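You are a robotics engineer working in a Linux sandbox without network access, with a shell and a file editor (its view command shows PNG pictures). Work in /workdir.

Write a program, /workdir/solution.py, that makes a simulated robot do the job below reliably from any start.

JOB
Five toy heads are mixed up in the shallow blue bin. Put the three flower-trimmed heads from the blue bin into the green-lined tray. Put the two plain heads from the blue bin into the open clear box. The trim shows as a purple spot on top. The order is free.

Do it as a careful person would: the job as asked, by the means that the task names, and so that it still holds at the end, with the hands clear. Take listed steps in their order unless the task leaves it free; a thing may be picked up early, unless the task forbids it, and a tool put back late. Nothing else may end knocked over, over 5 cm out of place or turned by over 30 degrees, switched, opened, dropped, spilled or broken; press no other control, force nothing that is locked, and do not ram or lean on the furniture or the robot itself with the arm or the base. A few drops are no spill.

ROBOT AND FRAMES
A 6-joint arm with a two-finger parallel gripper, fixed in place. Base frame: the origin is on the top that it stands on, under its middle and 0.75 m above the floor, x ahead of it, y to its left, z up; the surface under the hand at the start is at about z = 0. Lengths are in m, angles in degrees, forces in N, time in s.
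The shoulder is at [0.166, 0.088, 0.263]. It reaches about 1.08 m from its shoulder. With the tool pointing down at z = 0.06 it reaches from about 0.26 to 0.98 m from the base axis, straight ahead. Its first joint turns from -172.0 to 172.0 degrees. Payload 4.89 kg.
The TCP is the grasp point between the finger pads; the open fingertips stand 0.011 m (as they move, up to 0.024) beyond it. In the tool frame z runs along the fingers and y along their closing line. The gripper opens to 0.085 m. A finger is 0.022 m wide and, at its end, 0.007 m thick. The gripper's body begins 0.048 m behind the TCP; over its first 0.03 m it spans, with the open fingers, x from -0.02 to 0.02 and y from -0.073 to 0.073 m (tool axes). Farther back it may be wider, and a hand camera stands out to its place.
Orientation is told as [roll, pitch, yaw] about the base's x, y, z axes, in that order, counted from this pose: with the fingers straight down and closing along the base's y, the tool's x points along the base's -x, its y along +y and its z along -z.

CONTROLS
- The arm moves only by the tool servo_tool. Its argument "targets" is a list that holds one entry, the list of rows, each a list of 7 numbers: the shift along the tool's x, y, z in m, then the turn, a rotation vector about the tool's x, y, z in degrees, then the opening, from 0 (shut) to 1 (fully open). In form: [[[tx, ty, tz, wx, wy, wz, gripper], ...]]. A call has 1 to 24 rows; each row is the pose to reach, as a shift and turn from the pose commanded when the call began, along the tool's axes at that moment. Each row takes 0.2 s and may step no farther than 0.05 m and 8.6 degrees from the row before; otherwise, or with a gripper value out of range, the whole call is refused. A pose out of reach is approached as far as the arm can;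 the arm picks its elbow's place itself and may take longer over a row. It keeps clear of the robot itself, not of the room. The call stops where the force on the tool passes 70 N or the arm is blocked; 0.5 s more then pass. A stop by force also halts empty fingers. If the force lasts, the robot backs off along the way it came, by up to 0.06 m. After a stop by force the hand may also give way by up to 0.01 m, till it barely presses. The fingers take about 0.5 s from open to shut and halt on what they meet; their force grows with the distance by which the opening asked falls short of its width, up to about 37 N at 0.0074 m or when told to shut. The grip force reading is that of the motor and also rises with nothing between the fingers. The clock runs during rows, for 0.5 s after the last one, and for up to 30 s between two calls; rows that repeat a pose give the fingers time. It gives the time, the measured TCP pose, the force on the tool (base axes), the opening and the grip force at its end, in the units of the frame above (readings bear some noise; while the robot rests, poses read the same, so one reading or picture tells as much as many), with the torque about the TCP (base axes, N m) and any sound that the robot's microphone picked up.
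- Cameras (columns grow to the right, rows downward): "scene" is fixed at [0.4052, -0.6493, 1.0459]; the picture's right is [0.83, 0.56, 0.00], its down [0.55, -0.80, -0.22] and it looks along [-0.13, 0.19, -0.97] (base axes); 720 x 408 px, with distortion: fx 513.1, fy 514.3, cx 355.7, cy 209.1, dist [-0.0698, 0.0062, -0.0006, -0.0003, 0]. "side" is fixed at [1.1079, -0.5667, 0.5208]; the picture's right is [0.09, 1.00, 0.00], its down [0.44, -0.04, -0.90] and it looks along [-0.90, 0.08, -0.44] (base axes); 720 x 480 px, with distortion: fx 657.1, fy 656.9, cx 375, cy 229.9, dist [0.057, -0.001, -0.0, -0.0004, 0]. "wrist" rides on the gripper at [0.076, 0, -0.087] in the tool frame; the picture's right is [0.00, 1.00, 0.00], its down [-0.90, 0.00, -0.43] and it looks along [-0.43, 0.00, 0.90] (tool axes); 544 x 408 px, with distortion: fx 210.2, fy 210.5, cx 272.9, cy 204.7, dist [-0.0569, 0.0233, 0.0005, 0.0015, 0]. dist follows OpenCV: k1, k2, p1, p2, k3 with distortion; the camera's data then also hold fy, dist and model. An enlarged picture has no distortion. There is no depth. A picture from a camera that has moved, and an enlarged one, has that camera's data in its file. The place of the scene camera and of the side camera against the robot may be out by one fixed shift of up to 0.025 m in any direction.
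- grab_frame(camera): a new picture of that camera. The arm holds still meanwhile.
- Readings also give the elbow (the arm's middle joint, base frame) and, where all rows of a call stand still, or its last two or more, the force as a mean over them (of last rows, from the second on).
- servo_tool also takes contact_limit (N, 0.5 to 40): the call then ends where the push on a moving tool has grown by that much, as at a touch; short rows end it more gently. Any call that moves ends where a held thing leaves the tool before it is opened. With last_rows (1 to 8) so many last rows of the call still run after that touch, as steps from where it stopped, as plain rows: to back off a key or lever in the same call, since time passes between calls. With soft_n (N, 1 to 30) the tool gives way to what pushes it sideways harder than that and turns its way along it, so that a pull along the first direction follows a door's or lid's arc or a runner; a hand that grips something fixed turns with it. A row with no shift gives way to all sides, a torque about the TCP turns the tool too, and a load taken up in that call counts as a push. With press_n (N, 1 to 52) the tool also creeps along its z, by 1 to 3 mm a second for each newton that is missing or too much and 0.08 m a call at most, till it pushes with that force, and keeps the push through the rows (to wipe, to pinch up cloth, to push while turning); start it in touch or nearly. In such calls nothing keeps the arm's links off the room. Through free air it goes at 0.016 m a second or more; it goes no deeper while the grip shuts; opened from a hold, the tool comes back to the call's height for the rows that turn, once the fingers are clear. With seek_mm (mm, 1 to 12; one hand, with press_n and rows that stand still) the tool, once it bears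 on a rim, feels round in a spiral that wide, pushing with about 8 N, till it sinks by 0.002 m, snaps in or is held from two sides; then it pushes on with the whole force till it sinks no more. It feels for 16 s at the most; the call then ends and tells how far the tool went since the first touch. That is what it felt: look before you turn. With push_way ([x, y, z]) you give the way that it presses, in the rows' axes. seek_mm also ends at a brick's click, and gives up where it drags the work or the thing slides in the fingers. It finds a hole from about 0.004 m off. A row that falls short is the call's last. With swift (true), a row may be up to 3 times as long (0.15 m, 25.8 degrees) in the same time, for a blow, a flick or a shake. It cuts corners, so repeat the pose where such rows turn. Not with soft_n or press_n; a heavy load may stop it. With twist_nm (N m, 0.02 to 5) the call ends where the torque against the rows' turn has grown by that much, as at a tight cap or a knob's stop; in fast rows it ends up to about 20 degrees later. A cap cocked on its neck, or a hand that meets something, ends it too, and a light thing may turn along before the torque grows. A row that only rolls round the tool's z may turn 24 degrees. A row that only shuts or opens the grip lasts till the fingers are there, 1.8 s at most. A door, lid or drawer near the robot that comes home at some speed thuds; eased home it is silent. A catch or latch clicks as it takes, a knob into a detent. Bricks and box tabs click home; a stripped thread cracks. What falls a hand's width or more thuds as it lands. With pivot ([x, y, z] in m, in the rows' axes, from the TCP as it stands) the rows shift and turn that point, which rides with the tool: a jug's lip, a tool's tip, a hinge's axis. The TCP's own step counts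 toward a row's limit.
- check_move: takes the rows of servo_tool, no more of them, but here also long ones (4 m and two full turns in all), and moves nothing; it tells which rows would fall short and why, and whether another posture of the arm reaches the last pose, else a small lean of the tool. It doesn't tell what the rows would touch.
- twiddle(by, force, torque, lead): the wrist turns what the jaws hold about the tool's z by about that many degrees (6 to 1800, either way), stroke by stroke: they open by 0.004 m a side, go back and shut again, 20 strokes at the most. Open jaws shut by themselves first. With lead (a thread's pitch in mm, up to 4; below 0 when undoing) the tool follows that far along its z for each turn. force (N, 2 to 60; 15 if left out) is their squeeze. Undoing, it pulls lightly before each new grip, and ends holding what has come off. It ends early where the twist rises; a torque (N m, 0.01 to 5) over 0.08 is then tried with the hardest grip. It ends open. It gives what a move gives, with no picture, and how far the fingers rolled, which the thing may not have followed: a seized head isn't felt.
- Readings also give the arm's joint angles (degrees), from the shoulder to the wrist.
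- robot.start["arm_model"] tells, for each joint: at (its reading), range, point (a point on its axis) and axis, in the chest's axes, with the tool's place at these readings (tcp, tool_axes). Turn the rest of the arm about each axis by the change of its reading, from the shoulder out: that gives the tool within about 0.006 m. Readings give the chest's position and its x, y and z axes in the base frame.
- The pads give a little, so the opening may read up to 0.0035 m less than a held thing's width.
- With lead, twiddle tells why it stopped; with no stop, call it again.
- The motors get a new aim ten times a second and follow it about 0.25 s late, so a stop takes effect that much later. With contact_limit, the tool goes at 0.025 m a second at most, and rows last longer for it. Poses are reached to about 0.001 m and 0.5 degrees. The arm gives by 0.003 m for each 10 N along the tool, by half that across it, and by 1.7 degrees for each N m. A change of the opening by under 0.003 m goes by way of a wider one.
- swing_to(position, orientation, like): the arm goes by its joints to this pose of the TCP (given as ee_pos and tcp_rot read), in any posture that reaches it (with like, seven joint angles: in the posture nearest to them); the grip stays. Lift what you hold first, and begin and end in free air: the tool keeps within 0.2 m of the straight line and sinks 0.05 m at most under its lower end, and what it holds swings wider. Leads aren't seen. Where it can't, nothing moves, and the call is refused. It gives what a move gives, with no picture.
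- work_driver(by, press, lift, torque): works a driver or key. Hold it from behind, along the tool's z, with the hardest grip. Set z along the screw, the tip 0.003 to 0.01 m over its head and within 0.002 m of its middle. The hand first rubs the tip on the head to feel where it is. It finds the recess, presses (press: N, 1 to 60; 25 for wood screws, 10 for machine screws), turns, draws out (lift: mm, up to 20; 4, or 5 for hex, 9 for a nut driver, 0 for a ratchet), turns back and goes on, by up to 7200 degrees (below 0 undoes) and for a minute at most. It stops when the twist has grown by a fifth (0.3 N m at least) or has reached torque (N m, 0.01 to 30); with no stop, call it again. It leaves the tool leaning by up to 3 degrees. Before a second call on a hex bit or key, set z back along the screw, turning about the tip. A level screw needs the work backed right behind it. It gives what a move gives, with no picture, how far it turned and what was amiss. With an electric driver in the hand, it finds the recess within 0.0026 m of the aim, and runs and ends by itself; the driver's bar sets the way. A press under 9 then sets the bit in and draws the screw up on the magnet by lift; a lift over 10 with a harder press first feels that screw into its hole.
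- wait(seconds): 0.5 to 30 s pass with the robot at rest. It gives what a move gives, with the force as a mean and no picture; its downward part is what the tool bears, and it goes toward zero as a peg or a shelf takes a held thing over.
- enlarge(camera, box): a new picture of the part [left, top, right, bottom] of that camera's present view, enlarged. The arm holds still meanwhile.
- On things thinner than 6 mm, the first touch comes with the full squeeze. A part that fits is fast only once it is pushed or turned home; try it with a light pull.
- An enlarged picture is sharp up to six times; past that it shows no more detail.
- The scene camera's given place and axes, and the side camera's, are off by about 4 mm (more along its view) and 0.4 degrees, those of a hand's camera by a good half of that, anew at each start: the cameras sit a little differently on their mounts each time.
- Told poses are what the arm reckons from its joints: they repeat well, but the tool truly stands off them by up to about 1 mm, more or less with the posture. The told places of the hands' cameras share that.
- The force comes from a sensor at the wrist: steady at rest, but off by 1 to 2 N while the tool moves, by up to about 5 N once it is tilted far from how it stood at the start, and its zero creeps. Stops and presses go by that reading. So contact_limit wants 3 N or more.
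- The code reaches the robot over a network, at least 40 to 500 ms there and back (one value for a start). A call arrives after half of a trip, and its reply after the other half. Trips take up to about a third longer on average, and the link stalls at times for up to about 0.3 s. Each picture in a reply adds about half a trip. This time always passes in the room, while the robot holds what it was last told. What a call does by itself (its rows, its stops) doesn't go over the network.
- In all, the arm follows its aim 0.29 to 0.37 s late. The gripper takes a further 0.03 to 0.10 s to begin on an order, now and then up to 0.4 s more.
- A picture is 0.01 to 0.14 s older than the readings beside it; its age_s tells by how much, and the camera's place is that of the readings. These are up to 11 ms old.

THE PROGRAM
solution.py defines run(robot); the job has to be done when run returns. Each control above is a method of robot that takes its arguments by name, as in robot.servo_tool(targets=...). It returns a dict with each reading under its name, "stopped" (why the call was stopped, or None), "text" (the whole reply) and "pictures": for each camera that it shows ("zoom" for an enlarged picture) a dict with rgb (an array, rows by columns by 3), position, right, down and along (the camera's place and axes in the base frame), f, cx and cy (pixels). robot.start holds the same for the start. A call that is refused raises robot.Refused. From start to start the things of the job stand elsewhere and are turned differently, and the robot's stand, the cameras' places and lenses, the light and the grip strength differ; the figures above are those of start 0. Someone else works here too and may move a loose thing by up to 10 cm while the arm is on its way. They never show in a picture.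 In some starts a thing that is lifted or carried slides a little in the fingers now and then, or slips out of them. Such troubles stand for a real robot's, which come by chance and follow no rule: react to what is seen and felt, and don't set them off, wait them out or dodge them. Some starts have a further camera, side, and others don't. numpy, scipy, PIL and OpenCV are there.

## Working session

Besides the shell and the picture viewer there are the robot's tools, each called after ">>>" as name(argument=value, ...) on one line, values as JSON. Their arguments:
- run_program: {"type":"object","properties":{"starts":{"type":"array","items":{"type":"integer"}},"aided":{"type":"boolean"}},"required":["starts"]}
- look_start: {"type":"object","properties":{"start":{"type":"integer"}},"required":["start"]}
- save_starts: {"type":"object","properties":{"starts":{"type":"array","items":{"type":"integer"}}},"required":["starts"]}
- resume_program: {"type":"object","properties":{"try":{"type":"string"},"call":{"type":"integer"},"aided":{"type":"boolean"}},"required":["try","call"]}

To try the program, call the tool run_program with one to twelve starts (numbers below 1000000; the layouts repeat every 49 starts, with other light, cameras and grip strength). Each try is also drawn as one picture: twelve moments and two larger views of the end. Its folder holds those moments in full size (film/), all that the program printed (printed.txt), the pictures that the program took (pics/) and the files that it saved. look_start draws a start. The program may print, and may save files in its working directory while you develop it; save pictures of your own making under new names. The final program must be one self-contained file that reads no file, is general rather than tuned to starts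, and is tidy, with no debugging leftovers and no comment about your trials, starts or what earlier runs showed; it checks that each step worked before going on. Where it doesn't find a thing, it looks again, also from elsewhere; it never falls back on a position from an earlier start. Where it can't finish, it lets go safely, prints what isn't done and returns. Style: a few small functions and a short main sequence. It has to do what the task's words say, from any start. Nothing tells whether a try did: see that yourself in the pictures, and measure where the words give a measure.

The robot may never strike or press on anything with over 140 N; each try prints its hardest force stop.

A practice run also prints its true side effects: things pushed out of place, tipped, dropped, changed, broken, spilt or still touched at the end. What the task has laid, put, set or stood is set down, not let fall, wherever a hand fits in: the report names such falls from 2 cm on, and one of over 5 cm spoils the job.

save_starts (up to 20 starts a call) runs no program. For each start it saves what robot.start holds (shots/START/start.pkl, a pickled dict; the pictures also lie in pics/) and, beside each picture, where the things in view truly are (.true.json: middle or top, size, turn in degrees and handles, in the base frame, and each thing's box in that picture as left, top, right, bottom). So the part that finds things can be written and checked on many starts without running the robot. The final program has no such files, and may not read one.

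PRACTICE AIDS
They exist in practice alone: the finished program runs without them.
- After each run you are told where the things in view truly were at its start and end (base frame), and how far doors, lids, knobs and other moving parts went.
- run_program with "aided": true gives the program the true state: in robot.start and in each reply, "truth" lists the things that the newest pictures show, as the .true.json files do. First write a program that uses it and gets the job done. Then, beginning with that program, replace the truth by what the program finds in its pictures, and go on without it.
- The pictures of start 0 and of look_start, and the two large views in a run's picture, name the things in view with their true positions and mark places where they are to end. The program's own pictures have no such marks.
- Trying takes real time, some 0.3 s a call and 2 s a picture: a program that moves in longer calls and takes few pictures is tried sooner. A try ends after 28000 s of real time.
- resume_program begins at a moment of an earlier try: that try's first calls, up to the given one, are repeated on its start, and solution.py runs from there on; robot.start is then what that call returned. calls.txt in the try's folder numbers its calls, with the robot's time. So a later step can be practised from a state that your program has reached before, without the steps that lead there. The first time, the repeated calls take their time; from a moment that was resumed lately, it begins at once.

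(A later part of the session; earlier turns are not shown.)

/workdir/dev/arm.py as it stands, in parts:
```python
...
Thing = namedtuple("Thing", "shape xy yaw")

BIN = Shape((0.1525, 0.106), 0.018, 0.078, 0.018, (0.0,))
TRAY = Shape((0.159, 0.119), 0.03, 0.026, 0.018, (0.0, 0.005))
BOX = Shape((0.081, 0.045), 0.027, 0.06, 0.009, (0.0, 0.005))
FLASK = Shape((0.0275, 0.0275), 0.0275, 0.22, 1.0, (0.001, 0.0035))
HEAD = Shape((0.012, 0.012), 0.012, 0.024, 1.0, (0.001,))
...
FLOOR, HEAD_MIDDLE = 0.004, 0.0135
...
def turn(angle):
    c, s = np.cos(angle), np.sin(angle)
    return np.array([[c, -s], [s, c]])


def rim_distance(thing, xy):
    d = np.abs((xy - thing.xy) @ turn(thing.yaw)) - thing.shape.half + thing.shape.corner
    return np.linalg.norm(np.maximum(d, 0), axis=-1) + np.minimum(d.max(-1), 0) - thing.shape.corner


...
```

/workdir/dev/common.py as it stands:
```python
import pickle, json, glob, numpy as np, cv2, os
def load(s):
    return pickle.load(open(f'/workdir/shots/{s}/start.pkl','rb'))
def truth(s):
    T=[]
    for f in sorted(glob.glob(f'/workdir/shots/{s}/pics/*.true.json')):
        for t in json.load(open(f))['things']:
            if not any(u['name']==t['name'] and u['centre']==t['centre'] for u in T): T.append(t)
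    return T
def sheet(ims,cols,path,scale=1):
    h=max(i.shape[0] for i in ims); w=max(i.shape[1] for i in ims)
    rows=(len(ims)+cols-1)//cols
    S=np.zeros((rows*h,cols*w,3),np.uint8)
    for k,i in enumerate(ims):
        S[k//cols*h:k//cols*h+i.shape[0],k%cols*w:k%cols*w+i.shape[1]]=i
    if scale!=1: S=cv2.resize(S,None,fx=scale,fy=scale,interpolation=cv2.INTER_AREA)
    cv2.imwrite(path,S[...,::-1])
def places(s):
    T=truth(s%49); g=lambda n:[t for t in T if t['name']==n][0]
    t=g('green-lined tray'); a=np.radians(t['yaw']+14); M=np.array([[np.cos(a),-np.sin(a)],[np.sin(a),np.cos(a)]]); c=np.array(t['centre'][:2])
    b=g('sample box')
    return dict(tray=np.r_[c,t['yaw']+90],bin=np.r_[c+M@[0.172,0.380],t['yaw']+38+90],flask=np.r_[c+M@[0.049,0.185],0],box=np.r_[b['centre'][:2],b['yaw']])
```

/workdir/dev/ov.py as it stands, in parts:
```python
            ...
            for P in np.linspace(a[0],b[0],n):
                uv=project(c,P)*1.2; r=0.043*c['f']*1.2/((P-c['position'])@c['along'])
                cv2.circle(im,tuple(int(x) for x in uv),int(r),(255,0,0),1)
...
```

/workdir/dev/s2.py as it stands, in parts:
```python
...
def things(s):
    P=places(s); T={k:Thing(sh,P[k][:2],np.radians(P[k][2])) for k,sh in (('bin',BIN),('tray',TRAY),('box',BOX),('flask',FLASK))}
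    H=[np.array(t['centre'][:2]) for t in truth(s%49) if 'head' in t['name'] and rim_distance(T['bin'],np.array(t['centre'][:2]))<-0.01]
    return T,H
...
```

>>> run_program(starts=[50,53,57,61,94,73], aided=true)

```text
start 50: the program ran to its end; ended at 302 s after 146 calls; force stops 0; side effects: none; picture: runs/009_start50/film.png
truly, at the start (base frame, m): flower-trimmed head middle [0.932, -0.293, 0.016], turned -46.0 degrees; green-lined tray middle [0.586, -0.413, 0.013], turned -59.0 degrees; flower-trimmed head middle [1.033, -0.203, 0.015], turned -46.0 degrees; flower-trimmed head middle [1.003, -0.278, 0.016], turned -45.0 degrees; plain toy head middle [0.974, -0.352, 0.013], turned -45.0 degrees; sample box middle [0.821, 0.008, 0.03], turned -21.0 degrees; plain toy head middle [0.962, -0.218, 0.014], turned -45.0 degrees; desk fan vanes middle [0.433, 0.33, 0.265], turned to 0.0 degrees (shut 0.0, open 180.0); bench scale middle [0.633, 0.124, 0.009], turned 135.0 degrees; bench scale tare button middle [0.655, 0.224, 0.019], slid to -0.0 (shut 0.0, open 0.002); desk fan speed dial middle [0.443, 0.303, 0.047], turned to 0.0 degrees (shut 0.0, open 120.0); desk fan middle [0.419, 0.369, 0.2], turned 20.0 degrees; bear cub figure middle [0.429, -0.075, 0.042], turned 73.0 degrees; bear cub figure middle [0.449, -0.095, 0.04], turned 80.0 degrees; bear cub figure middle [0.457, -0.109, 0.033], turned -72.0 degrees; bear cub figure middle [0.418, -0.092, 0.043], turned 123.0 degrees
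truly, at the end (base frame, m): flower-trimmed head middle [0.445, -0.389, 0.017], turned -85.0 degrees; green-lined tray middle [0.586, -0.413, 0.013], turned -59.0 degrees; flower-trimmed head middle [0.589, -0.521, 0.016], turned -177.0 degrees; flower-trimmed head middle [0.534, -0.524, 0.013], turned -147.0 degrees; plain toy head middle [0.839, 0.0, 0.013], turned -76.0 degrees; sample box middle [0.821, 0.008, 0.03], turned -21.0 degrees; plain toy head middle [0.8, 0.013, 0.013], turned -178.0 degrees; flask lid middle [0.751, -0.316, 0.197], turned -45.0 degrees; vacuum flask middle [0.751, -0.316, 0.1], turned -45.0 degrees; shallow bin middle [0.976, -0.264, 0.039], turned -21.0 degrees; liner sheet middle [0.986, -0.267, 0.014], its own corners [[0.847, -0.355, 0.004], [1.015, -0.418, 0.055], [1.107, -0.174, 0.055], [0.941, -0.111, 0.005]], 93% lying open; tyre bag middle [0.739, -0.164, 0.025]; plastic flower middle [0.792, -0.338, 0.002], turned -29.0 degrees; plain toy head middle [0.904, -0.43, 0.031], turned 135.0 degrees; plain toy head middle [0.875, -0.415, 0.019], turned -12.0 degrees; plain toy head middle [0.88, -0.432, 0.028], turned 78.0 degrees
truly, parts that move: desk fan vanes turns from 0 (shut) to 180 (open) degrees: 0 at the start, 0 to 0 on the way, 0 at the end; bench scale tare button slides from 0 (shut) to 2 (open) mm: -0 at the start, -0 to -0 on the way, -0 at the end; desk fan speed dial turns from 0 (shut) to 120 (open) degrees: 0 at the start, 0 to 0 on the way, 0 at the end
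MOVED shallow bin [0.976, -0.265, 0.039] [0.936, -0.248, 0.039] 61.3
flowe [ 0.893 -0.276] room 0.013 lean 12 gap 0.0216 0.0216 
flowe [ 0.992 -0.185] room 0.013 lean 10 gap 0.0204 0.0204 
flowe [ 0.963 -0.26 ] room 0.014 lean 30 gap 0.0207 0.0207 
plain [ 0.935 -0.334] room 0.010 lean 6 gap 0.0207 0.0207 
plain [ 0.92  -0.201] room 0.011 lean 9 gap 0.0241 0.0241

start 53: the program ran to its end; ended at 280 s after 136 calls; force stops 0; side effects: none; picture: runs/009_start53/film.png
truly, at the start (base frame, m): flower-trimmed head middle [0.516, -0.398, 0.016], turned -1.0 degrees; green-lined tray middle [0.356, -0.728, 0.013], turned -14.0 degrees; flower-trimmed head middle [0.524, -0.264, 0.015], turned -1.0 degrees; flower-trimmed head middle [0.556, -0.337, 0.016], turned 0.0 degrees; plain toy head middle [0.587, -0.411, 0.013], turned 0.0 degrees; sample box middle [0.239, -0.291, 0.03], turned 138.0 degrees; plain toy head middle [0.485, -0.324, 0.014], turned 0.0 degrees; flask lid middle [0.405, -0.543, 0.197], turned 0.0 degrees; vacuum flask middle [0.405, -0.543, 0.1], turned 0.0 degrees; tyre bag middle [0.288, -0.443, 0.025]; flower-trimmed head middle [0.313, -0.582, 0.016], turned -37.0 degrees; flower-trimmed head middle [0.295, -0.588, 0.015], turned -118.0 degrees; flower-trimmed head middle [0.32, -0.609, 0.016], turned 19.0 degrees; flower-trimmed head middle [0.352, -0.591, 0.013], turned -16.0 degrees; flower-trimmed head middle [0.307, -0.628, 0.015], turned -162.0 degrees; bear cub figure middle [0.144, -0.64, 0.048], turned 48.0 degrees
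truly, at the end (base frame, m): flower-trimmed head middle [0.251, -0.839, 0.015], turned -69.0 degrees; green-lined tray middle [0.356, -0.728, 0.013], turned -14.0 degrees; flower-trimmed head middle [0.426, -0.797, 0.015], turned 173.0 degrees; flower-trimmed head middle [0.41, -0.856, 0.015], turned -34.0 degrees; plain toy head middle [0.219, -0.277, 0.013], turned 156.0 degrees; sample box middle [0.239, -0.291, 0.03], turned 138.0 degrees; plain toy head middle [0.254, -0.304, 0.013], turned 25.0 degrees; flask lid middle [0.405, -0.543, 0.197], turned 0.0 degrees; tyre bag middle [0.288, -0.443, 0.025]; vacuum flask middle [0.405, -0.543, 0.1], turned 0.0 degrees; shallow bin middle [0.528, -0.348, 0.039], turned 23.0 degrees; bench scale middle [0.01, -0.315, 0.009], turned 180.0 degrees; flower-trimmed head middle [0.315, -0.582, 0.016], turned -107.0 degrees; flower-trimmed head middle [0.295, -0.588, 0.015], turned -118.0 degrees; liner sheet middle [0.538, -0.342, 0.014], its own corners [[0.5, -0.502, 0.005], [0.664, -0.431, 0.054], [0.559, -0.192, 0.056], [0.396, -0.262, 0.006]], 93% lying open; flower-trimmed head middle [0.352, -0.592, 0.013], turned -16.0 degrees
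truly, parts that move: dial turns from 0 (shut) to 355 (open) degrees: 0 at the start, 0 to 0 on the way, 0 at the end
flowe [ 0.516 -0.398] room 0.025 lean 0 gap 0.0211 0.0211 
flowe [ 0.524 -0.264] room 0.012 lean 0 gap 0.0241 0.0241 
flowe [ 0.556 -0.338] room 0.029 lean 0 gap 0.0211 0.0211 
plain [ 0.588 -0.411] room 0.012 lean 0 gap 0.0244 0.0244 
   set room 0.003 [ 0.2 -0.3  0.8] [-0.3, 0.8, 1.5] 0.0244 stopped in row 4: the force on the tool changed by as much a 220.6
plain [ 0.485 -0.324] room 0.025 lean 0 gap 0.0211 0.0211

start 57: the program ran to its end; ended at 332 s after 141 calls; force stops 0; side effects: none; picture: runs/009_start57/film.png
truly, at the start (base frame, m): flower-trimmed head middle [0.516, -0.398, 0.016], turned -1.0 degrees; green-lined tray middle [0.356, -0.728, 0.013], turned -14.0 degrees; flower-trimmed head middle [0.524, -0.264, 0.015], turned -1.0 degrees; flower-trimmed head middle [0.556, -0.337, 0.016], turned 0.0 degrees; plain toy head middle [0.587, -0.411, 0.013], turned 0.0 degrees; sample box middle [0.197, -0.301, 0.03], turned 47.0 degrees; plain toy head middle [0.485, -0.324, 0.014], turned 0.0 degrees; dial middle [0.85, -0.205, 0.048], turned to 0.0 degrees (shut 0.0, open 355.0); nozzle cap middle [0.97, -0.05, 0.088], turned 0.0 degrees; clockwork timer middle [0.85, -0.205, 0.017], turned 160.0 degrees; fresh glue bottle middle [0.97, -0.05, 0.048], turned 0.0 degrees; shallow bin middle [0.528, -0.348, 0.039], turned 24.0 degrees; liner sheet middle [0.538, -0.343, 0.013], its own corners [[0.5, -0.503, 0.005], [0.664, -0.431, 0.054], [0.559, -0.192, 0.052], [0.396, -0.263, 0.005]], 93% lying open
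truly, at the end (base frame, m): flower-trimmed head middle [0.246, -0.826, 0.014], turned 114.0 degrees; green-lined tray middle [0.356, -0.729, 0.013], turned -14.0 degrees; flower-trimmed head middle [0.437, -0.802, 0.015], turned 31.0 degrees; flower-trimmed head middle [0.413, -0.856, 0.015], turned -35.0 degrees; plain toy head middle [0.21, -0.287, 0.013], turned -18.0 degrees; sample box middle [0.197, -0.301, 0.03], turned 47.0 degrees; plain toy head middle [0.184, -0.315, 0.013], turned 114.0 degrees; flask lid middle [0.405, -0.543, 0.197], turned 0.0 degrees; tyre bag middle [0.288, -0.443, 0.025]; bench scale middle [0.01, -0.315, 0.009], turned 180.0 degrees; vacuum flask middle [0.405, -0.543, 0.1], turned 0.0 degrees; bear cub figure middle [0.119, -0.597, 0.027], turned -25.0 degrees; flower-trimmed head middle [0.316, -0.582, 0.016], turned -107.0 degrees; flower-trimmed head middle [0.296, -0.588, 0.015], turned -119.0 degrees; bear cub figure middle [0.119, -0.612, 0.036], turned -140.0 degrees; bench scale tare button middle [-0.045, -0.229, 0.019], slid to -0.0 (shut 0.0, open 0.002)
truly, parts that move: dial turns from 0 (shut) to 355 (open) degrees: 0 at the start, 0 to 0 on the way, 0 at the end; bench scale tare button slides from 0 (shut) to 2 (open) mm: -0 at the start, -0 to -0 on the way, -0 at the end
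   shut [-0.7 -0.1  1.1] [-0.6, 0.1, 2.6] 0.0211  78.4
flowe [ 0.516 -0.398] room 0.025 lean 0 gap 0.0211 0.0211 
   shut [ 0.3 -0.4  0.8] [0.2, 0.5, 2.7] 0.0208  127.8
flowe [ 0.522 -0.263] room 0.013 lean 0 gap 0.0208 0.0208 
flowe [ 0.553 -0.337] room 0.031 lean 0 gap 0.0211 0.0211 
   shut [-0.4 -0.8  1.1] [0.2, -0.5, 2.6] 0.0211  222.5
plain [ 0.588 -0.413] room 0.012 lean 0 gap 0.0211 0.0211 
plain [ 0.486 -0.322] room 0.025 lean 0 gap 0.0211 0.0211 
   set room 0.009 [-0.5 -0.3  0.4] [0.1, -0.1, 0.4] 0.0211 stopped in row 4: the force on the tool changed by as much a 305.3

start 61: the program ran to its end; ended at 360 s after 149 calls; force stops 0; side effects: none; picture: runs/009_start61/film.png
truly, at the start (base frame, m): flower-trimmed head middle [0.932, -0.293, 0.016], turned -46.0 degrees; green-lined tray middle [0.586, -0.413, 0.013], turned -59.0 degrees; flower-trimmed head middle [1.033, -0.203, 0.015], turned -46.0 degrees; flower-trimmed head middle [1.003, -0.278, 0.016], turned -45.0 degrees; plain toy head middle [0.974, -0.352, 0.013], turned -45.0 degrees; sample box middle [0.885, 0.014, 0.03], turned -180.0 degrees; plain toy head middle [0.962, -0.218, 0.014], turned -45.0 degrees; bear cub figure middle [0.366, -0.276, 0.047], turned 126.0 degrees; bear cub figure middle [0.347, -0.326, 0.043], turned -104.0 degrees; bear cub figure middle [0.374, -0.294, 0.042], turned 48.0 degrees; bear cub figure middle [0.317, -0.325, 0.039], turned -136.0 degrees; crate middle [0.347, -0.23, 0.06], turned -44.0 degrees; bear cub figure middle [0.302, -0.256, 0.047], turned 53.0 degrees; bear cub figure middle [0.302, -0.306, 0.041], turned -50.0 degrees; bear cub figure middle [0.351, -0.266, 0.04], turned 134.0 degrees; bear cub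 figure middle [0.365, -0.238, 0.047], turned -82.0 degrees
truly, at the end (base frame, m): flower-trimmed head middle [0.444, -0.386, 0.016], turned -136.0 degrees; green-lined tray middle [0.586, -0.413, 0.013], turned -59.0 degrees; flower-trimmed head middle [0.589, -0.51, 0.015], turned 155.0 degrees; flower-trimmed head middle [0.538, -0.536, 0.015], turned 148.0 degrees; plain toy head middle [0.842, -0.006, 0.014], turned 128.0 degrees; sample box middle [0.885, 0.014, 0.03], turned -180.0 degrees; plain toy head middle [0.866, 0.037, 0.013], turned 68.0 degrees; flask lid middle [0.751, -0.316, 0.197], turned -45.0 degrees; vacuum flask middle [0.751, -0.316, 0.1], turned -45.0 degrees; shallow bin middle [0.976, -0.265, 0.039], turned -21.0 degrees; liner sheet middle [0.986, -0.268, 0.013], its own corners [[0.847, -0.356, 0.005], [1.015, -0.419, 0.054], [1.107, -0.175, 0.054], [0.941, -0.112, 0.005]], 93% lying open; tyre bag middle [0.739, -0.164, 0.025]; plastic flower middle [0.792, -0.338, 0.002], turned -29.0 degrees; plain toy head middle [0.904, -0.43, 0.031], turned 135.0 degrees; plain toy head middle [0.875, -0.415, 0.019], turned -12.0 degrees; plain toy head middle [0.88, -0.432, 0.028], turned 78.0 degrees
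truly, parts that move: bench scale tare button slides from 0 (shut) to 2 (open) mm: -0 at the start, -0 to -0 on the way, -0 at the end
MOVED shallow bin [0.976, -0.265, 0.039] [0.936, -0.249, 0.039] 73.2
flowe [ 0.892 -0.277] room 0.013 lean 12 gap 0.0216 0.0216 
flowe [ 0.992 -0.186] room 0.013 lean 10 gap 0.0209 0.0209 
flowe [ 0.969 -0.251] room 0.017 lean 30 gap 0.0236 0.0236 
plain [ 0.934 -0.334] room 0.009 lean 6 gap 0.0203 0.0203 
plain [ 0.921 -0.202] room 0.011 lean 9 gap 0.0239 0.0236

start 94: the program ran to its end; ended at 313 s after 145 calls; force stops 0; side effects: none; picture: runs/009_start94/film.png
truly, at the start (base frame, m): flower-trimmed head middle [0.866, 0.452, 0.016], turned -1.0 degrees; green-lined tray middle [0.706, 0.122, 0.013], turned -14.0 degrees; flower-trimmed head middle [0.874, 0.586, 0.015], turned -1.0 degrees; flower-trimmed head middle [0.906, 0.513, 0.016], turned 0.0 degrees; plain toy head middle [0.937, 0.439, 0.013], turned 0.0 degrees; sample box middle [0.544, 0.7, 0.03], turned 58.0 degrees; plain toy head middle [0.835, 0.526, 0.014], turned 0.0 degrees; desk fan vanes middle [0.073, 0.539, 0.265], turned to 0.0 degrees (shut 0.0, open 180.0); bear cub figure middle [0.357, 0.251, 0.042], turned 118.0 degrees; bear cub figure middle [0.385, 0.25, 0.04], turned 125.0 degrees; bear cub figure middle [0.361, 0.23, 0.043], turned 168.0 degrees; bench scale middle [0.36, 0.535, 0.009], turned 180.0 degrees; bear cub figure middle [0.401, 0.246, 0.033], turned -27.0 degrees; bear cub figure middle [0.378, 0.218, 0.042], turned 14.0 degrees; bear cub figure middle [0.323, 0.237, 0.035], turned 50.0 degrees; bear cub figure middle [0.415, 0.234, 0.033], turned -69.0 degrees
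truly, at the end (base frame, m): flower-trimmed head middle [0.599, 0.025, 0.015], turned 1.0 degrees; green-lined tray middle [0.706, 0.122, 0.013], turned -14.0 degrees; flower-trimmed head middle [0.784, 0.047, 0.017], turned -153.0 degrees; flower-trimmed head middle [0.75, 0.004, 0.012], turned -48.0 degrees; plain toy head middle [0.557, 0.719, 0.013], turned 167.0 degrees; sample box middle [0.544, 0.7, 0.03], turned 58.0 degrees; plain toy head middle [0.536, 0.681, 0.013], turned -130.0 degrees; flask lid middle [0.755, 0.307, 0.197], turned 0.0 degrees; vacuum flask middle [0.755, 0.307, 0.1], turned 0.0 degrees; shallow bin middle [0.876, 0.503, 0.039], turned 24.0 degrees; liner sheet middle [0.886, 0.508, 0.014], its own corners [[0.85, 0.348, 0.005], [1.013, 0.421, 0.054], [0.907, 0.659, 0.054], [0.744, 0.587, 0.005]], 93% lying open; tyre bag middle [0.638, 0.407, 0.025]; plastic flower middle [0.799, 0.321, 0.002], turned 16.0 degrees; plain toy head middle [0.912, 0.325, 0.019], turned 33.0 degrees; plain toy head middle [0.943, 0.335, 0.031], turned 180.0 degrees; plain toy head middle [0.928, 0.316, 0.028], turned 123.0 degrees
truly, parts that move: desk fan vanes turns from 0 (shut) to 180 (open) degrees: 0 at the start, 0 to 0 on the way, 0 at the end; bench scale tare button slides from 0 (shut) to 2 (open) mm: -0 at the start, -0 to -0 on the way, -0 at the end
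MOVED shallow bin [0.878, 0.502, 0.039] [0.838, 0.485, 0.039] 64.0
flowe [0.827 0.435] room 0.012 lean 9 gap 0.0216 0.0216 
flowe [0.833 0.57 ] room 0.010 lean 16 gap 0.0207 0.0207 
flowe [0.865 0.496] room 0.015 lean 36 gap 0.0204 0.0204 
plain [0.896 0.422] room 0.005 lean 6 gap 0.0204 0.0204 
plain [0.794 0.508] room 0.011 lean 12 gap 0.0252 0.0249

start 73: the program ran to its end; ended at 312 s after 140 calls; force stops 0; side effects: none; picture: runs/009_start73/film.png
truly, at the start (base frame, m): flower-trimmed head middle [0.466, -0.398, 0.016], turned -1.0 degrees; green-lined tray middle [0.306, -0.728, 0.013], turned -14.0 degrees; flower-trimmed head middle [0.474, -0.264, 0.015], turned -1.0 degrees; flower-trimmed head middle [0.506, -0.337, 0.016], turned 0.0 degrees; plain toy head middle [0.537, -0.411, 0.013], turned 0.0 degrees; sample box middle [0.111, -0.39, 0.03], turned 95.0 degrees; plain toy head middle [0.435, -0.324, 0.014], turned 0.0 degrees; flask lid middle [0.355, -0.543, 0.197], turned 0.0 degrees; vacuum flask middle [0.355, -0.543, 0.1], turned 0.0 degrees; tyre bag middle [0.238, -0.443, 0.025]; shallow bin middle [0.478, -0.348, 0.039], turned 24.0 degrees; liner sheet middle [0.488, -0.343, 0.013], its own corners [[0.45, -0.503, 0.005], [0.614, -0.431, 0.054], [0.509, -0.192, 0.052], [0.346, -0.263, 0.005]], 93% lying open; plastic flower middle [0.399, -0.529, 0.002], turned 16.0 degrees; flower-trimmed head middle [0.263, -0.582, 0.016], turned -37.0 degrees; flower-trimmed head middle [0.302, -0.591, 0.013], turned -16.0 degrees; flower-trimmed head middle [0.325, -0.595, 0.017], turned -155.0 degrees
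truly, at the end (base frame, m): flower-trimmed head middle [0.203, -0.824, 0.016], turned -61.0 degrees; green-lined tray middle [0.306, -0.728, 0.013], turned -14.0 degrees; flower-trimmed head middle [0.385, -0.805, 0.015], turned 44.0 degrees; flower-trimmed head middle [0.366, -0.86, 0.015], turned 126.0 degrees; plain toy head middle [0.106, -0.366, 0.013], turned 115.0 degrees; sample box middle [0.111, -0.39, 0.03], turned 95.0 degrees; plain toy head middle [0.114, -0.41, 0.013], turned -36.0 degrees; flask lid middle [0.355, -0.543, 0.197], turned 0.0 degrees; tyre bag middle [0.238, -0.443, 0.025]; bear cub figure middle [0.069, -0.597, 0.027], turned -25.0 degrees; bear cub figure middle [0.069, -0.612, 0.036], turned -140.0 degrees; bear cub figure middle [0.094, -0.64, 0.048], turned 48.0 degrees; bear cub figure middle [0.047, -0.609, 0.031], turned -14.0 degrees; bear cub figure middle [0.089, -0.596, 0.015], turned -90.0 degrees; bear cub figure middle [0.063, -0.631, 0.035], turned 25.0 degrees; bear cub figure middle [-0.015, -0.6, 0.04], turned 125.0 degrees
truly, parts that move: dial turns from 0 (shut) to 355 (open) degrees: 0 at the start, 0 to 0 on the way, 0 at the end; bench scale tare button slides from 0 (shut) to 2 (open) mm: -0 at the start, -0 to -0 on the way, -0 at the end
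flowe [ 0.466 -0.398] room 0.025 lean 0 gap 0.0211 0.0211 
flowe [ 0.474 -0.263] room 0.012 lean 0 gap 0.0211 0.0211 
flowe [ 0.506 -0.337] room 0.030 lean 0 gap 0.0211 0.0211 
plain [ 0.537 -0.411] room 0.012 lean 0 gap 0.0250 0.0246 
plain [ 0.434 -0.324] room 0.025 lean 0 gap 0.0211 0.0207
```

```bash
cd /workdir/dev; cat > v2.py <<'E'
import pickle,sys
from common import *
run=sys.argv[1]; L=pickle.load(open(f'/workdir/runs/{run}/log.pkl','rb'))
ims=[]
for tag,pic,T in L:
    if tag=='survey' : continue
    im=pic['rgb'].copy(); cv2.putText(im,tag,(5,25),0,0.8,(255,0,0),2); ims.append(im)
    print(tag,[(t['name'][:5],t['centre'],t['tilt']) for t in T[:7] if 'head' in t['name']][:5]) if tag[:3] in('box','hov') else 0
sheet(ims,5,'d.png',0.65)
E
python v2.py 009_start61
```

```text
hover [('flowe', [0.449, -0.398, 0.116], 12), ('flowe', [0.992, -0.186, 0.016], 3), ('flowe', [0.963, -0.26, 0.016], 3), ('plain', [0.934, -0.335, 0.013], 3), ('plain', [0.921, -0.202, 0.014], 0)]
hover [('flowe', [0.444, -0.386, 0.016], 52), ('flowe', [0.59, -0.516, 0.116], 13), ('flowe', [0.969, -0.251, 0.017], 48), ('plain', [0.934, -0.335, 0.013], 3), ('plain', [0.922, -0.202, 0.014], 0)]
hover [('flowe', [0.444, -0.386, 0.016], 52), ('flowe', [0.589, -0.51, 0.015], 41), ('flowe', [0.534, -0.539, 0.119], 25), ('plain', [0.934, -0.334, 0.014], 2), ('plain', [0.921, -0.202, 0.014], 0)]
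box [('flowe', [0.444, -0.386, 0.016], 52), ('flowe', [0.589, -0.51, 0.015], 41), ('flowe', [0.538, -0.536, 0.015], 0), ('plain', [0.927, 0.015, 0.284], 16), ('plain', [0.921, -0.202, 0.014], 0)]
hover [('flowe', [0.444, -0.386, 0.016], 52), ('flowe', [0.589, -0.51, 0.015], 41), ('flowe', [0.538, -0.536, 0.015], 0), ('plain', [0.867, 0.01, 0.115], 17), ('plain', [0.921, -0.202, 0.014], 0)]
box [('flowe', [0.444, -0.386, 0.016], 52), ('flowe', [0.589, -0.51, 0.015], 41), ('flowe', [0.538, -0.536, 0.015], 0), ('plain', [0.87, 0.01, 0.013], 41), ('plain', [0.916, 0.015, 0.286], 11)]
hover [('flowe', [0.444, -0.386, 0.016], 52), ('flowe', [0.589, -0.51, 0.015], 41), ('flowe', [0.538, -0.536, 0.015], 0), ('plain', [0.87, 0.01, 0.013], 41), ('plain', [0.906, 0.019, 0.115], 12)]
box_end [('flowe', [0.444, -0.386, 0.016], 52), ('flowe', [0.589, -0.51, 0.015], 41), ('flowe', [0.538, -0.536, 0.015], 0), ('plain', [0.842, -0.006, 0.014], 127), ('plain', [0.866, 0.037, 0.013], 133)]
```

View /workdir/dev/d.png

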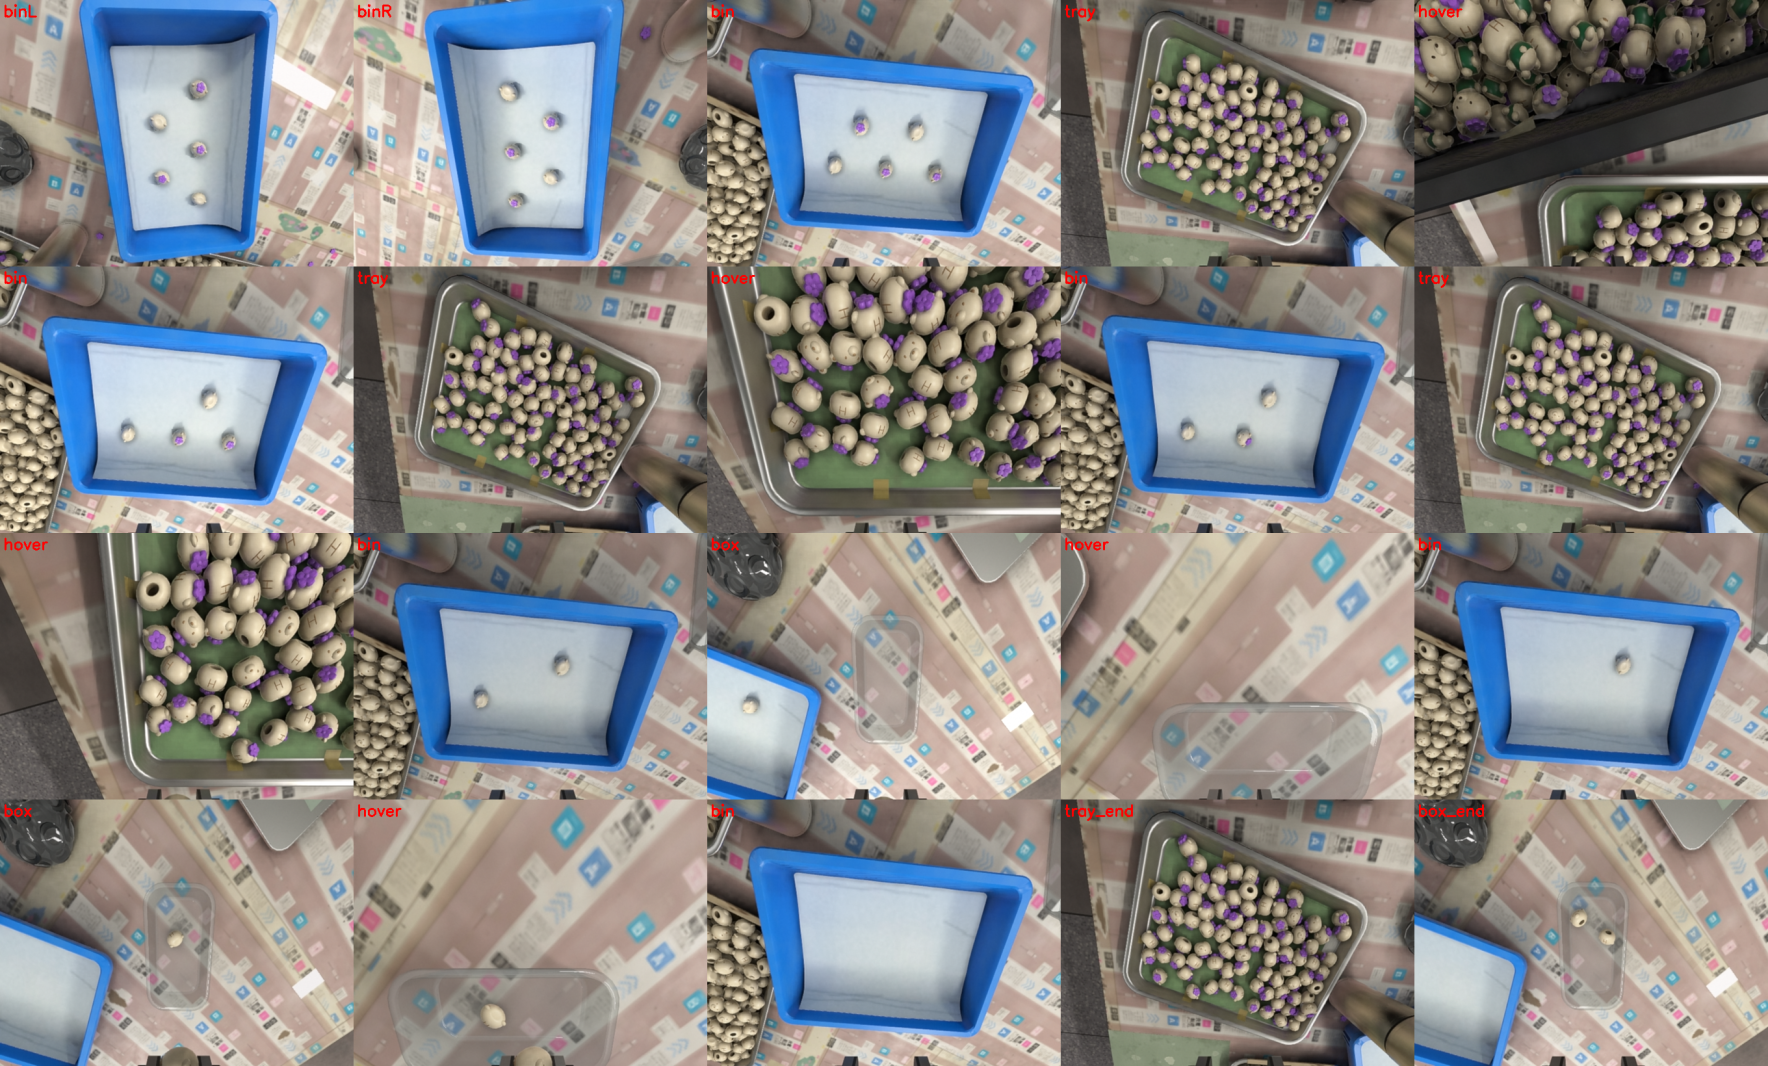

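```bash
cd /workdir/dev; cat > vis.py <<'E'


def project(picture, points):
    d = points - picture["position"]
    depth = np.maximum(d @ picture["along"], 1e-3)
    x, y = d @ picture["right"] / depth, d @ picture["down"] / depth
    k1, k2 = (picture.get("dist") or (0, 0))[:2]
    r = np.minimum(x * x + y * y, 3)
    scale = picture["f"] * (1 + r * (k1 + r * k2))
    return np.stack([picture["cx"] + scale * x, picture["cy"] + scale * y], -1).astype(np.float32)


def grid(centre, reach, cell):
    steps = np.arange(-round(reach / cell), round(reach / cell) + 1) * cell
    return np.stack(np.meshgrid(centre[0] + steps, centre[1] + steps), -1)


def top_view(picture, xy, z):
    """The logarithm of the picture's colours, laid out on the level grid xy at height z, and where it is seen."""
    uv = project(picture, np.dstack([xy, np.full(xy.shape[:2], z)]))
    seen = ((uv > 2) & (uv < np.subtract(picture["rgb"].shape[1::-1], 3))).all(-1)
    rgb = cv2.remap(picture["rgb"], np.clip(uv, -9, 9999), None, cv2.INTER_CUBIC, borderMode=cv2.BORDER_REPLICATE)
    return np.log(rgb + np.float32(15)), seen


def colours(view):
    red, green, blue = view.transpose(2, 0, 1)
    return {"blue": (blue - red > 0.7) & (green > red), "purple": (red - green > 0.15) & (blue - green > 0.3),
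            "green": (green - (red + blue) / 2 > 0.14) & (green > blue + 0.15)}


def edge_field(pictures, xy, z):
    """Edge directions as doubled-angle vectors. Only edges that truly lie at height z agree between pictures."""
    total, count = np.zeros(xy.shape, np.float32), np.zeros(xy.shape[:2], np.float32)
    for picture in pictures:
        view, seen = top_view(picture, xy, z)
        gy, gx = np.gradient(cv2.GaussianBlur(view, (0, 0), 0.7), axis=(0, 1))
        weight = seen / ((gx * gx + gy * gy).sum(-1) + 4e-4)
        total += np.dstack([(gx * gx - gy * gy).sum(-1) * weight, (2 * gx * gy).sum(-1) * weight])
        count += seen
    return total / np.maximum(count, min(len(pictures), 2))[..., None]


def outline_kernel(shape, yaw, cell):
    xy, thing = grid((0, 0), np.hypot(*shape.half) + 0.002, cell), Thing(shape, 0, yaw)
    depth = -rim_distance(thing, xy)
    weight = sum(np.maximum(1 - np.abs(depth - inset) / cell, 0) for inset in shape.edges)
    normal = 2 * np.arctan2(*np.gradient(depth))
    return (np.dstack([np.cos(normal), np.sin(normal)]) * weight[..., None] / weight.sum()).astype(np.float32)


def match(shape, pictures, centre, reach, cell, yaws, count=1):
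    """The best fits of the shape's rim within reach of centre, as (score, thing)."""
    kernels = [outline_kernel(shape, yaw, cell) for yaw in yaws]
    margin = len(kernels[0]) // 2
    xy = grid(centre, reach + margin * cell, cell)
    field, xy = edge_field(pictures, xy, shape.top), xy[margin:-margin, margin:-margin]
    scores = np.array([cv2.matchTemplate(field, kernel, cv2.TM_CCORR) for kernel in kernels])
    best, found = scores.max(0), []
    for _ in range(count):
        i, j = np.unravel_index(best.argmax(), best.shape)
        found.append((best[i, j], Thing(shape, xy[i, j], yaws[scores[:, i, j].argmax()])))
        best[np.linalg.norm(xy - xy[i, j], axis=-1) < 0.05] = -1
    return found
E
cat arm.py vis.py > lib.py; cat > p1.py <<'E'
import time,sys,pickle
from lib import *
from common import *
from s2 import things
def yaws(shape,step): return np.radians(np.arange(0,180 if shape.half[0]>shape.half[1] else 1,step))
for s in (50,53,57,61,73,94):
    L=pickle.load(open(f'/workdir/runs/009_start{s}/log.pkl','rb')); T,H=things(s)
    P=[p for t,p,_ in L if t=='survey']; print(s,len(P))
    for name,step in(('tray',3),('box',4),('flask',1)):
        t=time.time(); sh=T[name].shape
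        F=match(sh,P,T['bin'].xy,0.5,0.002,yaws(sh,step),4)
        print('  ',name,[(round(float(a),2),round(float(np.linalg.norm(b.xy-T[name].xy)),3)) for a,b in F],'%.1fs'%(time.time()-t))
E
python p1.py
```

```text
50 8
   tray [(0.65, 0.006), (0.63, 0.342), (0.6, 0.445), (0.54, 0.412)] 1.8s
   box [(0.48, 0.002), (0.4, 0.564), (0.38, 0.414), (0.38, 0.204)] 1.7s
   flask [(0.62, 0.001), (0.39, 0.127), (0.37, 0.102), (0.34, 0.208)] 0.3s
53 13
   tray [(0.6, 0.355), (0.58, 0.004), (0.43, 0.406), (0.37, 0.553)] 2.1s
   box [(0.52, 0.003), (0.46, 0.3), (0.39, 0.328), (0.38, 0.481)] 2.0s
   flask [(0.47, 0.001), (0.34, 0.249), (0.33, 0.584), (0.33, 0.341)] 0.5s
57 13
   tray [(0.68, 0.002), (0.62, 0.353), (0.46, 0.402), (0.39, 0.05)] 2.0s
   box [(0.58, 0.001), (0.44, 0.319), (0.39, 0.792), (0.38, 0.357)] 1.8s
   flask [(0.62, 0.001), (0.43, 0.251), (0.36, 0.583), (0.34, 0.264)] 0.5s
61 8
   tray [(0.67, 0.002), (0.64, 0.35), (0.61, 0.451), (0.58, 0.415)] 1.7s
   box [(0.55, 0.001), (0.43, 0.578), (0.41, 0.523), (0.39, 0.221)] 1.6s
   flask [(0.66, 0.001), (0.4, 0.124), (0.4, 0.099), (0.33, 0.214)] 0.3s
73 15
   tray [(0.61, 0.006), (0.58, 0.349), (0.45, 0.402), (0.36, 0.294)] 2.1s
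   box [(0.43, 0.453), (0.43, 0.005), (0.42, 0.416), (0.37, 0.5)] 1.9s
   flask [(0.37, 0.003), (0.35, 0.249), (0.34, 0.597), (0.34, 0.341)] 0.6s
94 8
   tray [(0.62, 0.35), (0.55, 0.445), (0.53, 0.006), (0.42, 0.411)] 1.8s
   box [(0.48, 0.004), (0.44, 0.681), (0.4, 0.622), (0.39, 0.76)] 1.6s
   flask [(0.52, 0.003), (0.34, 0.241), (0.31, 0.177), (0.31, 0.216)] 0.4s
```

```bash
cd /workdir/dev; cat > p2.py <<'E'
import time,sys,pickle
from lib import *
from common import *
from s2 import things
np.set_printoptions(linewidth=200,precision=2,suppress=True)
ins=np.arange(-4,13)*0.001
for name,tag in(('bin','binL'),('bin','binR'),('tray','tray'),('box','box'),('flask','survey')):
  print(name,ins*1000)
  for s in (50,53,57,61,73,94):
    L=pickle.load(open(f'/workdir/runs/009_start{s}/log.pkl','rb')); T,H=things(s); t=T[name]
    P=[p for g,p,_ in L if g==tag]; P=P if name=='flask' else P[:1]
    sc,f=match(t.shape,P,t.xy,0.008,0.001,t.yaw+np.radians(np.arange(-2,2.1,0.5)))[0]
    xy=grid(f.xy,np.hypot(*t.shape.half)+0.01,0.001); F=edge_field(P,xy,t.shape.top); d=-rim_distance(f,xy); n=2*np.arctan2(*np.gradient(d)); a=F[...,0]*np.cos(n)+F[...,1]*np.sin(n)
    print('  %.2f'%sc,((f.xy-t.xy)*1000).round(),np.degrees(f.yaw-t.yaw).round(1),np.array([a[np.abs(d-i)<0.0005].mean() for i in ins]))
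E
python p2.py
```

```text
bin [-4. -3. -2. -1.  0.  1.  2.  3.  4.  5.  6.  7.  8.  9. 10. 11. 12.]
  0.67 [1. 5.] -1.0 [0.13 0.2  0.27 0.48 0.68 0.72 0.65 0.57 0.49 0.28 0.15 0.19 0.25 0.42 0.53 0.54 0.48]
  0.90 [-2. -1.] -0.5 [ 0.06  0.12  0.34  0.73  0.91  0.96  0.94  0.69  0.16 -0.01 -0.02  0.03  0.21  0.69  0.77  0.83  0.72]
  0.82 [ 0. -1.] -0.5 [ 0.04  0.09  0.21  0.57  0.84  0.92  0.96  0.89  0.56  0.19  0.01 -0.    0.08  0.54  0.75  0.78  0.82]
  0.77 [-1.  3.] -0.5 [ 0.17  0.36  0.61  0.74  0.77  0.76  0.67  0.39  0.08 -0.01  0.01  0.23  0.54  0.78  0.82  0.7   0.5 ]
  0.51 [ 5. -4.] -0.5 [0.01 0.15 0.34 0.46 0.52 0.5  0.41 0.44 0.36 0.31 0.37 0.48 0.46 0.53 0.51 0.49 0.37]
  0.82 [-1. -1.] -0.5 [0.12 0.39 0.68 0.79 0.82 0.78 0.62 0.24 0.01 0.   0.06 0.4  0.62 0.75 0.78 0.59 0.48]
bin [-4. -3. -2. -1.  0.  1.  2.  3.  4.  5.  6.  7.  8.  9. 10. 11. 12.]
  0.68 [-3. -2.] -1.0 [0.06 0.19 0.29 0.49 0.69 0.76 0.8  0.77 0.58 0.28 0.1  0.09 0.2  0.47 0.61 0.66 0.62]
  0.93 [1. 3.] -0.5 [0.03 0.1  0.36 0.77 0.93 0.95 0.92 0.61 0.16 0.01 0.   0.05 0.24 0.61 0.8  0.7  0.53]
  0.88 [1. 0.] -0.5 [ 0.02  0.04  0.25  0.65  0.89  0.96  0.97  0.89  0.5   0.06 -0.02  0.01  0.2   0.56  0.75  0.81  0.69]
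  0.87 [0. 1.] -0.5 [ 0.19  0.49  0.74  0.84  0.88  0.86  0.69  0.29  0.02 -0.    0.01  0.38  0.68  0.8   0.82  0.69  0.54]
  0.49 [ 0. -4.] -0.5 [0.06 0.23 0.4  0.45 0.49 0.47 0.39 0.25 0.29 0.29 0.34 0.6  0.8  0.68 0.63 0.46 0.23]
  0.89 [3. 2.] -0.5 [0.35 0.64 0.82 0.89 0.9  0.77 0.29 0.01 0.   0.06 0.17 0.59 0.8  0.82 0.64 0.49 0.51]
tray [-4. -3. -2. -1.  0.  1.  2.  3.  4.  5.  6.  7.  8.  9. 10. 11. 12.]
  0.79 [-5.  2.] 0.0 [0.25 0.29 0.5  0.64 0.69 0.62 0.57 0.6  0.84 0.9  0.82 0.79 0.75 0.59 0.59 0.55 0.54]
  0.69 [-2. -5.] 0.0 [0.45 0.55 0.62 0.61 0.63 0.5  0.55 0.56 0.76 0.76 0.57 0.56 0.54 0.5  0.56 0.56 0.51]
  0.72 [-3. -4.] 0.0 [0.45 0.56 0.64 0.62 0.63 0.53 0.54 0.65 0.78 0.82 0.68 0.61 0.53 0.5  0.55 0.55 0.54]
  0.84 [0. 0.] 0.0 [0.39 0.31 0.47 0.69 0.85 0.82 0.76 0.74 0.67 0.85 0.86 0.89 0.86 0.7  0.56 0.38 0.28]
  0.56 [-1. -6.] 0.5 [0.22 0.27 0.32 0.4  0.56 0.6  0.57 0.48 0.44 0.57 0.62 0.53 0.41 0.45 0.57 0.59 0.49]
  0.84 [ 3. -2.] 0.0 [0.35 0.3  0.49 0.74 0.86 0.73 0.82 0.69 0.65 0.82 0.89 0.88 0.74 0.53 0.35 0.25 0.26]
box [-4. -3. -2. -1.  0.  1.  2.  3.  4.  5.  6.  7.  8.  9. 10. 11. 12.]
  0.61 [-1.  1.] -0.5 [-0.01  0.01  0.1   0.24  0.48  0.47  0.49  0.51  0.47  0.78  0.74  0.41  0.12  0.02  0.02  0.08  0.18]
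  0.71 [ 1. -2.] -0.5 [-0.02  0.    0.12  0.46  0.54  0.81  0.56  0.33  0.65  0.89  0.58  0.09  0.03  0.04  0.05  0.05  0.07]
  0.67 [ 0. -1.] 0.5 [-0.   -0.03  0.02  0.28  0.51  0.68  0.71  0.33  0.6   0.85  0.73  0.32  0.08  0.15  0.2   0.2   0.11]
  0.67 [0. 1.] 0.5 [0.01 0.06 0.4  0.54 0.55 0.64 0.46 0.36 0.8  0.81 0.51 0.13 0.05 0.03 0.02 0.05 0.08]
  0.52 [1. 2.] 2.0 [0.16 0.12 0.19 0.28 0.39 0.42 0.34 0.38 0.49 0.66 0.54 0.33 0.19 0.12 0.09 0.02 0.03]
  0.65 [ 3. -1.] 0.0 [ 0.08  0.24  0.46  0.52  0.55  0.66  0.49  0.45  0.74  0.77  0.32  0.06  0.05  0.   -0.02  0.06  0.13]
flask [-4. -3. -2. -1.  0.  1.  2.  3.  4.  5.  6.  7.  8.  9. 10. 11. 12.]
  0.66 [-1.  1.] -2.0 [ 0.13  0.19  0.31  0.46  0.61  0.69  0.76  0.71  0.48  0.11 -0.11 -0.16 -0.16 -0.13 -0.12 -0.12 -0.15]
  0.61 [ 1. -1.] -2.0 [-0.08 -0.    0.15  0.42  0.54  0.67  0.68  0.61  0.44  0.07 -0.17 -0.17 -0.14 -0.17 -0.17 -0.16 -0.17]
  0.67 [ 0. -1.] -2.0 [-0.08  0.02  0.14  0.4   0.61  0.62  0.69  0.8   0.51  0.03 -0.25 -0.21 -0.17 -0.15 -0.15 -0.14 -0.16]
  0.72 [-1.  1.] -2.0 [ 0.03  0.02  0.12  0.37  0.7   0.78  0.77  0.77  0.4   0.03 -0.12 -0.16 -0.12 -0.11 -0.11 -0.13 -0.13]
  0.45 [ 4. -1.] -2.0 [ 0.34  0.3   0.26  0.27  0.4   0.43  0.35  0.48  0.44  0.24  0.01 -0.03 -0.09 -0.1  -0.14 -0.17 -0.15]
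  0.56 [ 2. -2.] -2.0 [ 0.03  0.07  0.17  0.39  0.56  0.62  0.56  0.56  0.41  0.19 -0.07 -0.23 -0.23 -0.21 -0.21 -0.16 -0.17]
```

```bash
cd /workdir/dev; sed -i 's/0.078, 0.018, (0.0,))/0.078, 0.018, (0.001, 0.0105))/; s/0.009, (0.0, 0.005))/0.009, (0.0005, 0.005))/; s/(0.001, 0.0035)/(0.001, 0.003)/' arm.py; cat arm.py vis.py > lib.py; cat > p3.py <<'E'
import time,sys,pickle
from lib import *
from common import *
from s2 import things
ims=[]
for d in sorted(glob.glob('/workdir/runs/009*'))+sorted(glob.glob('/workdir/runs/005*'))[:12]:
    s=int(d.split('start')[1]); L=pickle.load(open(d+'/log.pkl','rb')); T,H=things(s); b=T['bin']
    pic=[l[1] for l in L if l[0] in('binL','bin')][0]
    xy=grid((0,0),0.125,0.001)[55:-45]@turn(b.yaw).T+b.xy
    v,seen=top_view(pic,xy,HEAD_MIDDLE); w=cv2.GaussianBlur(v[...,0]-v[...,2],(0,0),1); w=w-np.median(w[seen])
    ims.append(np.hstack([(np.exp(v)-15).clip(0,255),np.dstack([(w*600+80).clip(0,255)]*3)]).astype(np.uint8))
sheet(ims,3,'d.png',1.2)
E
python p3.py
```

```text
(no output)
```

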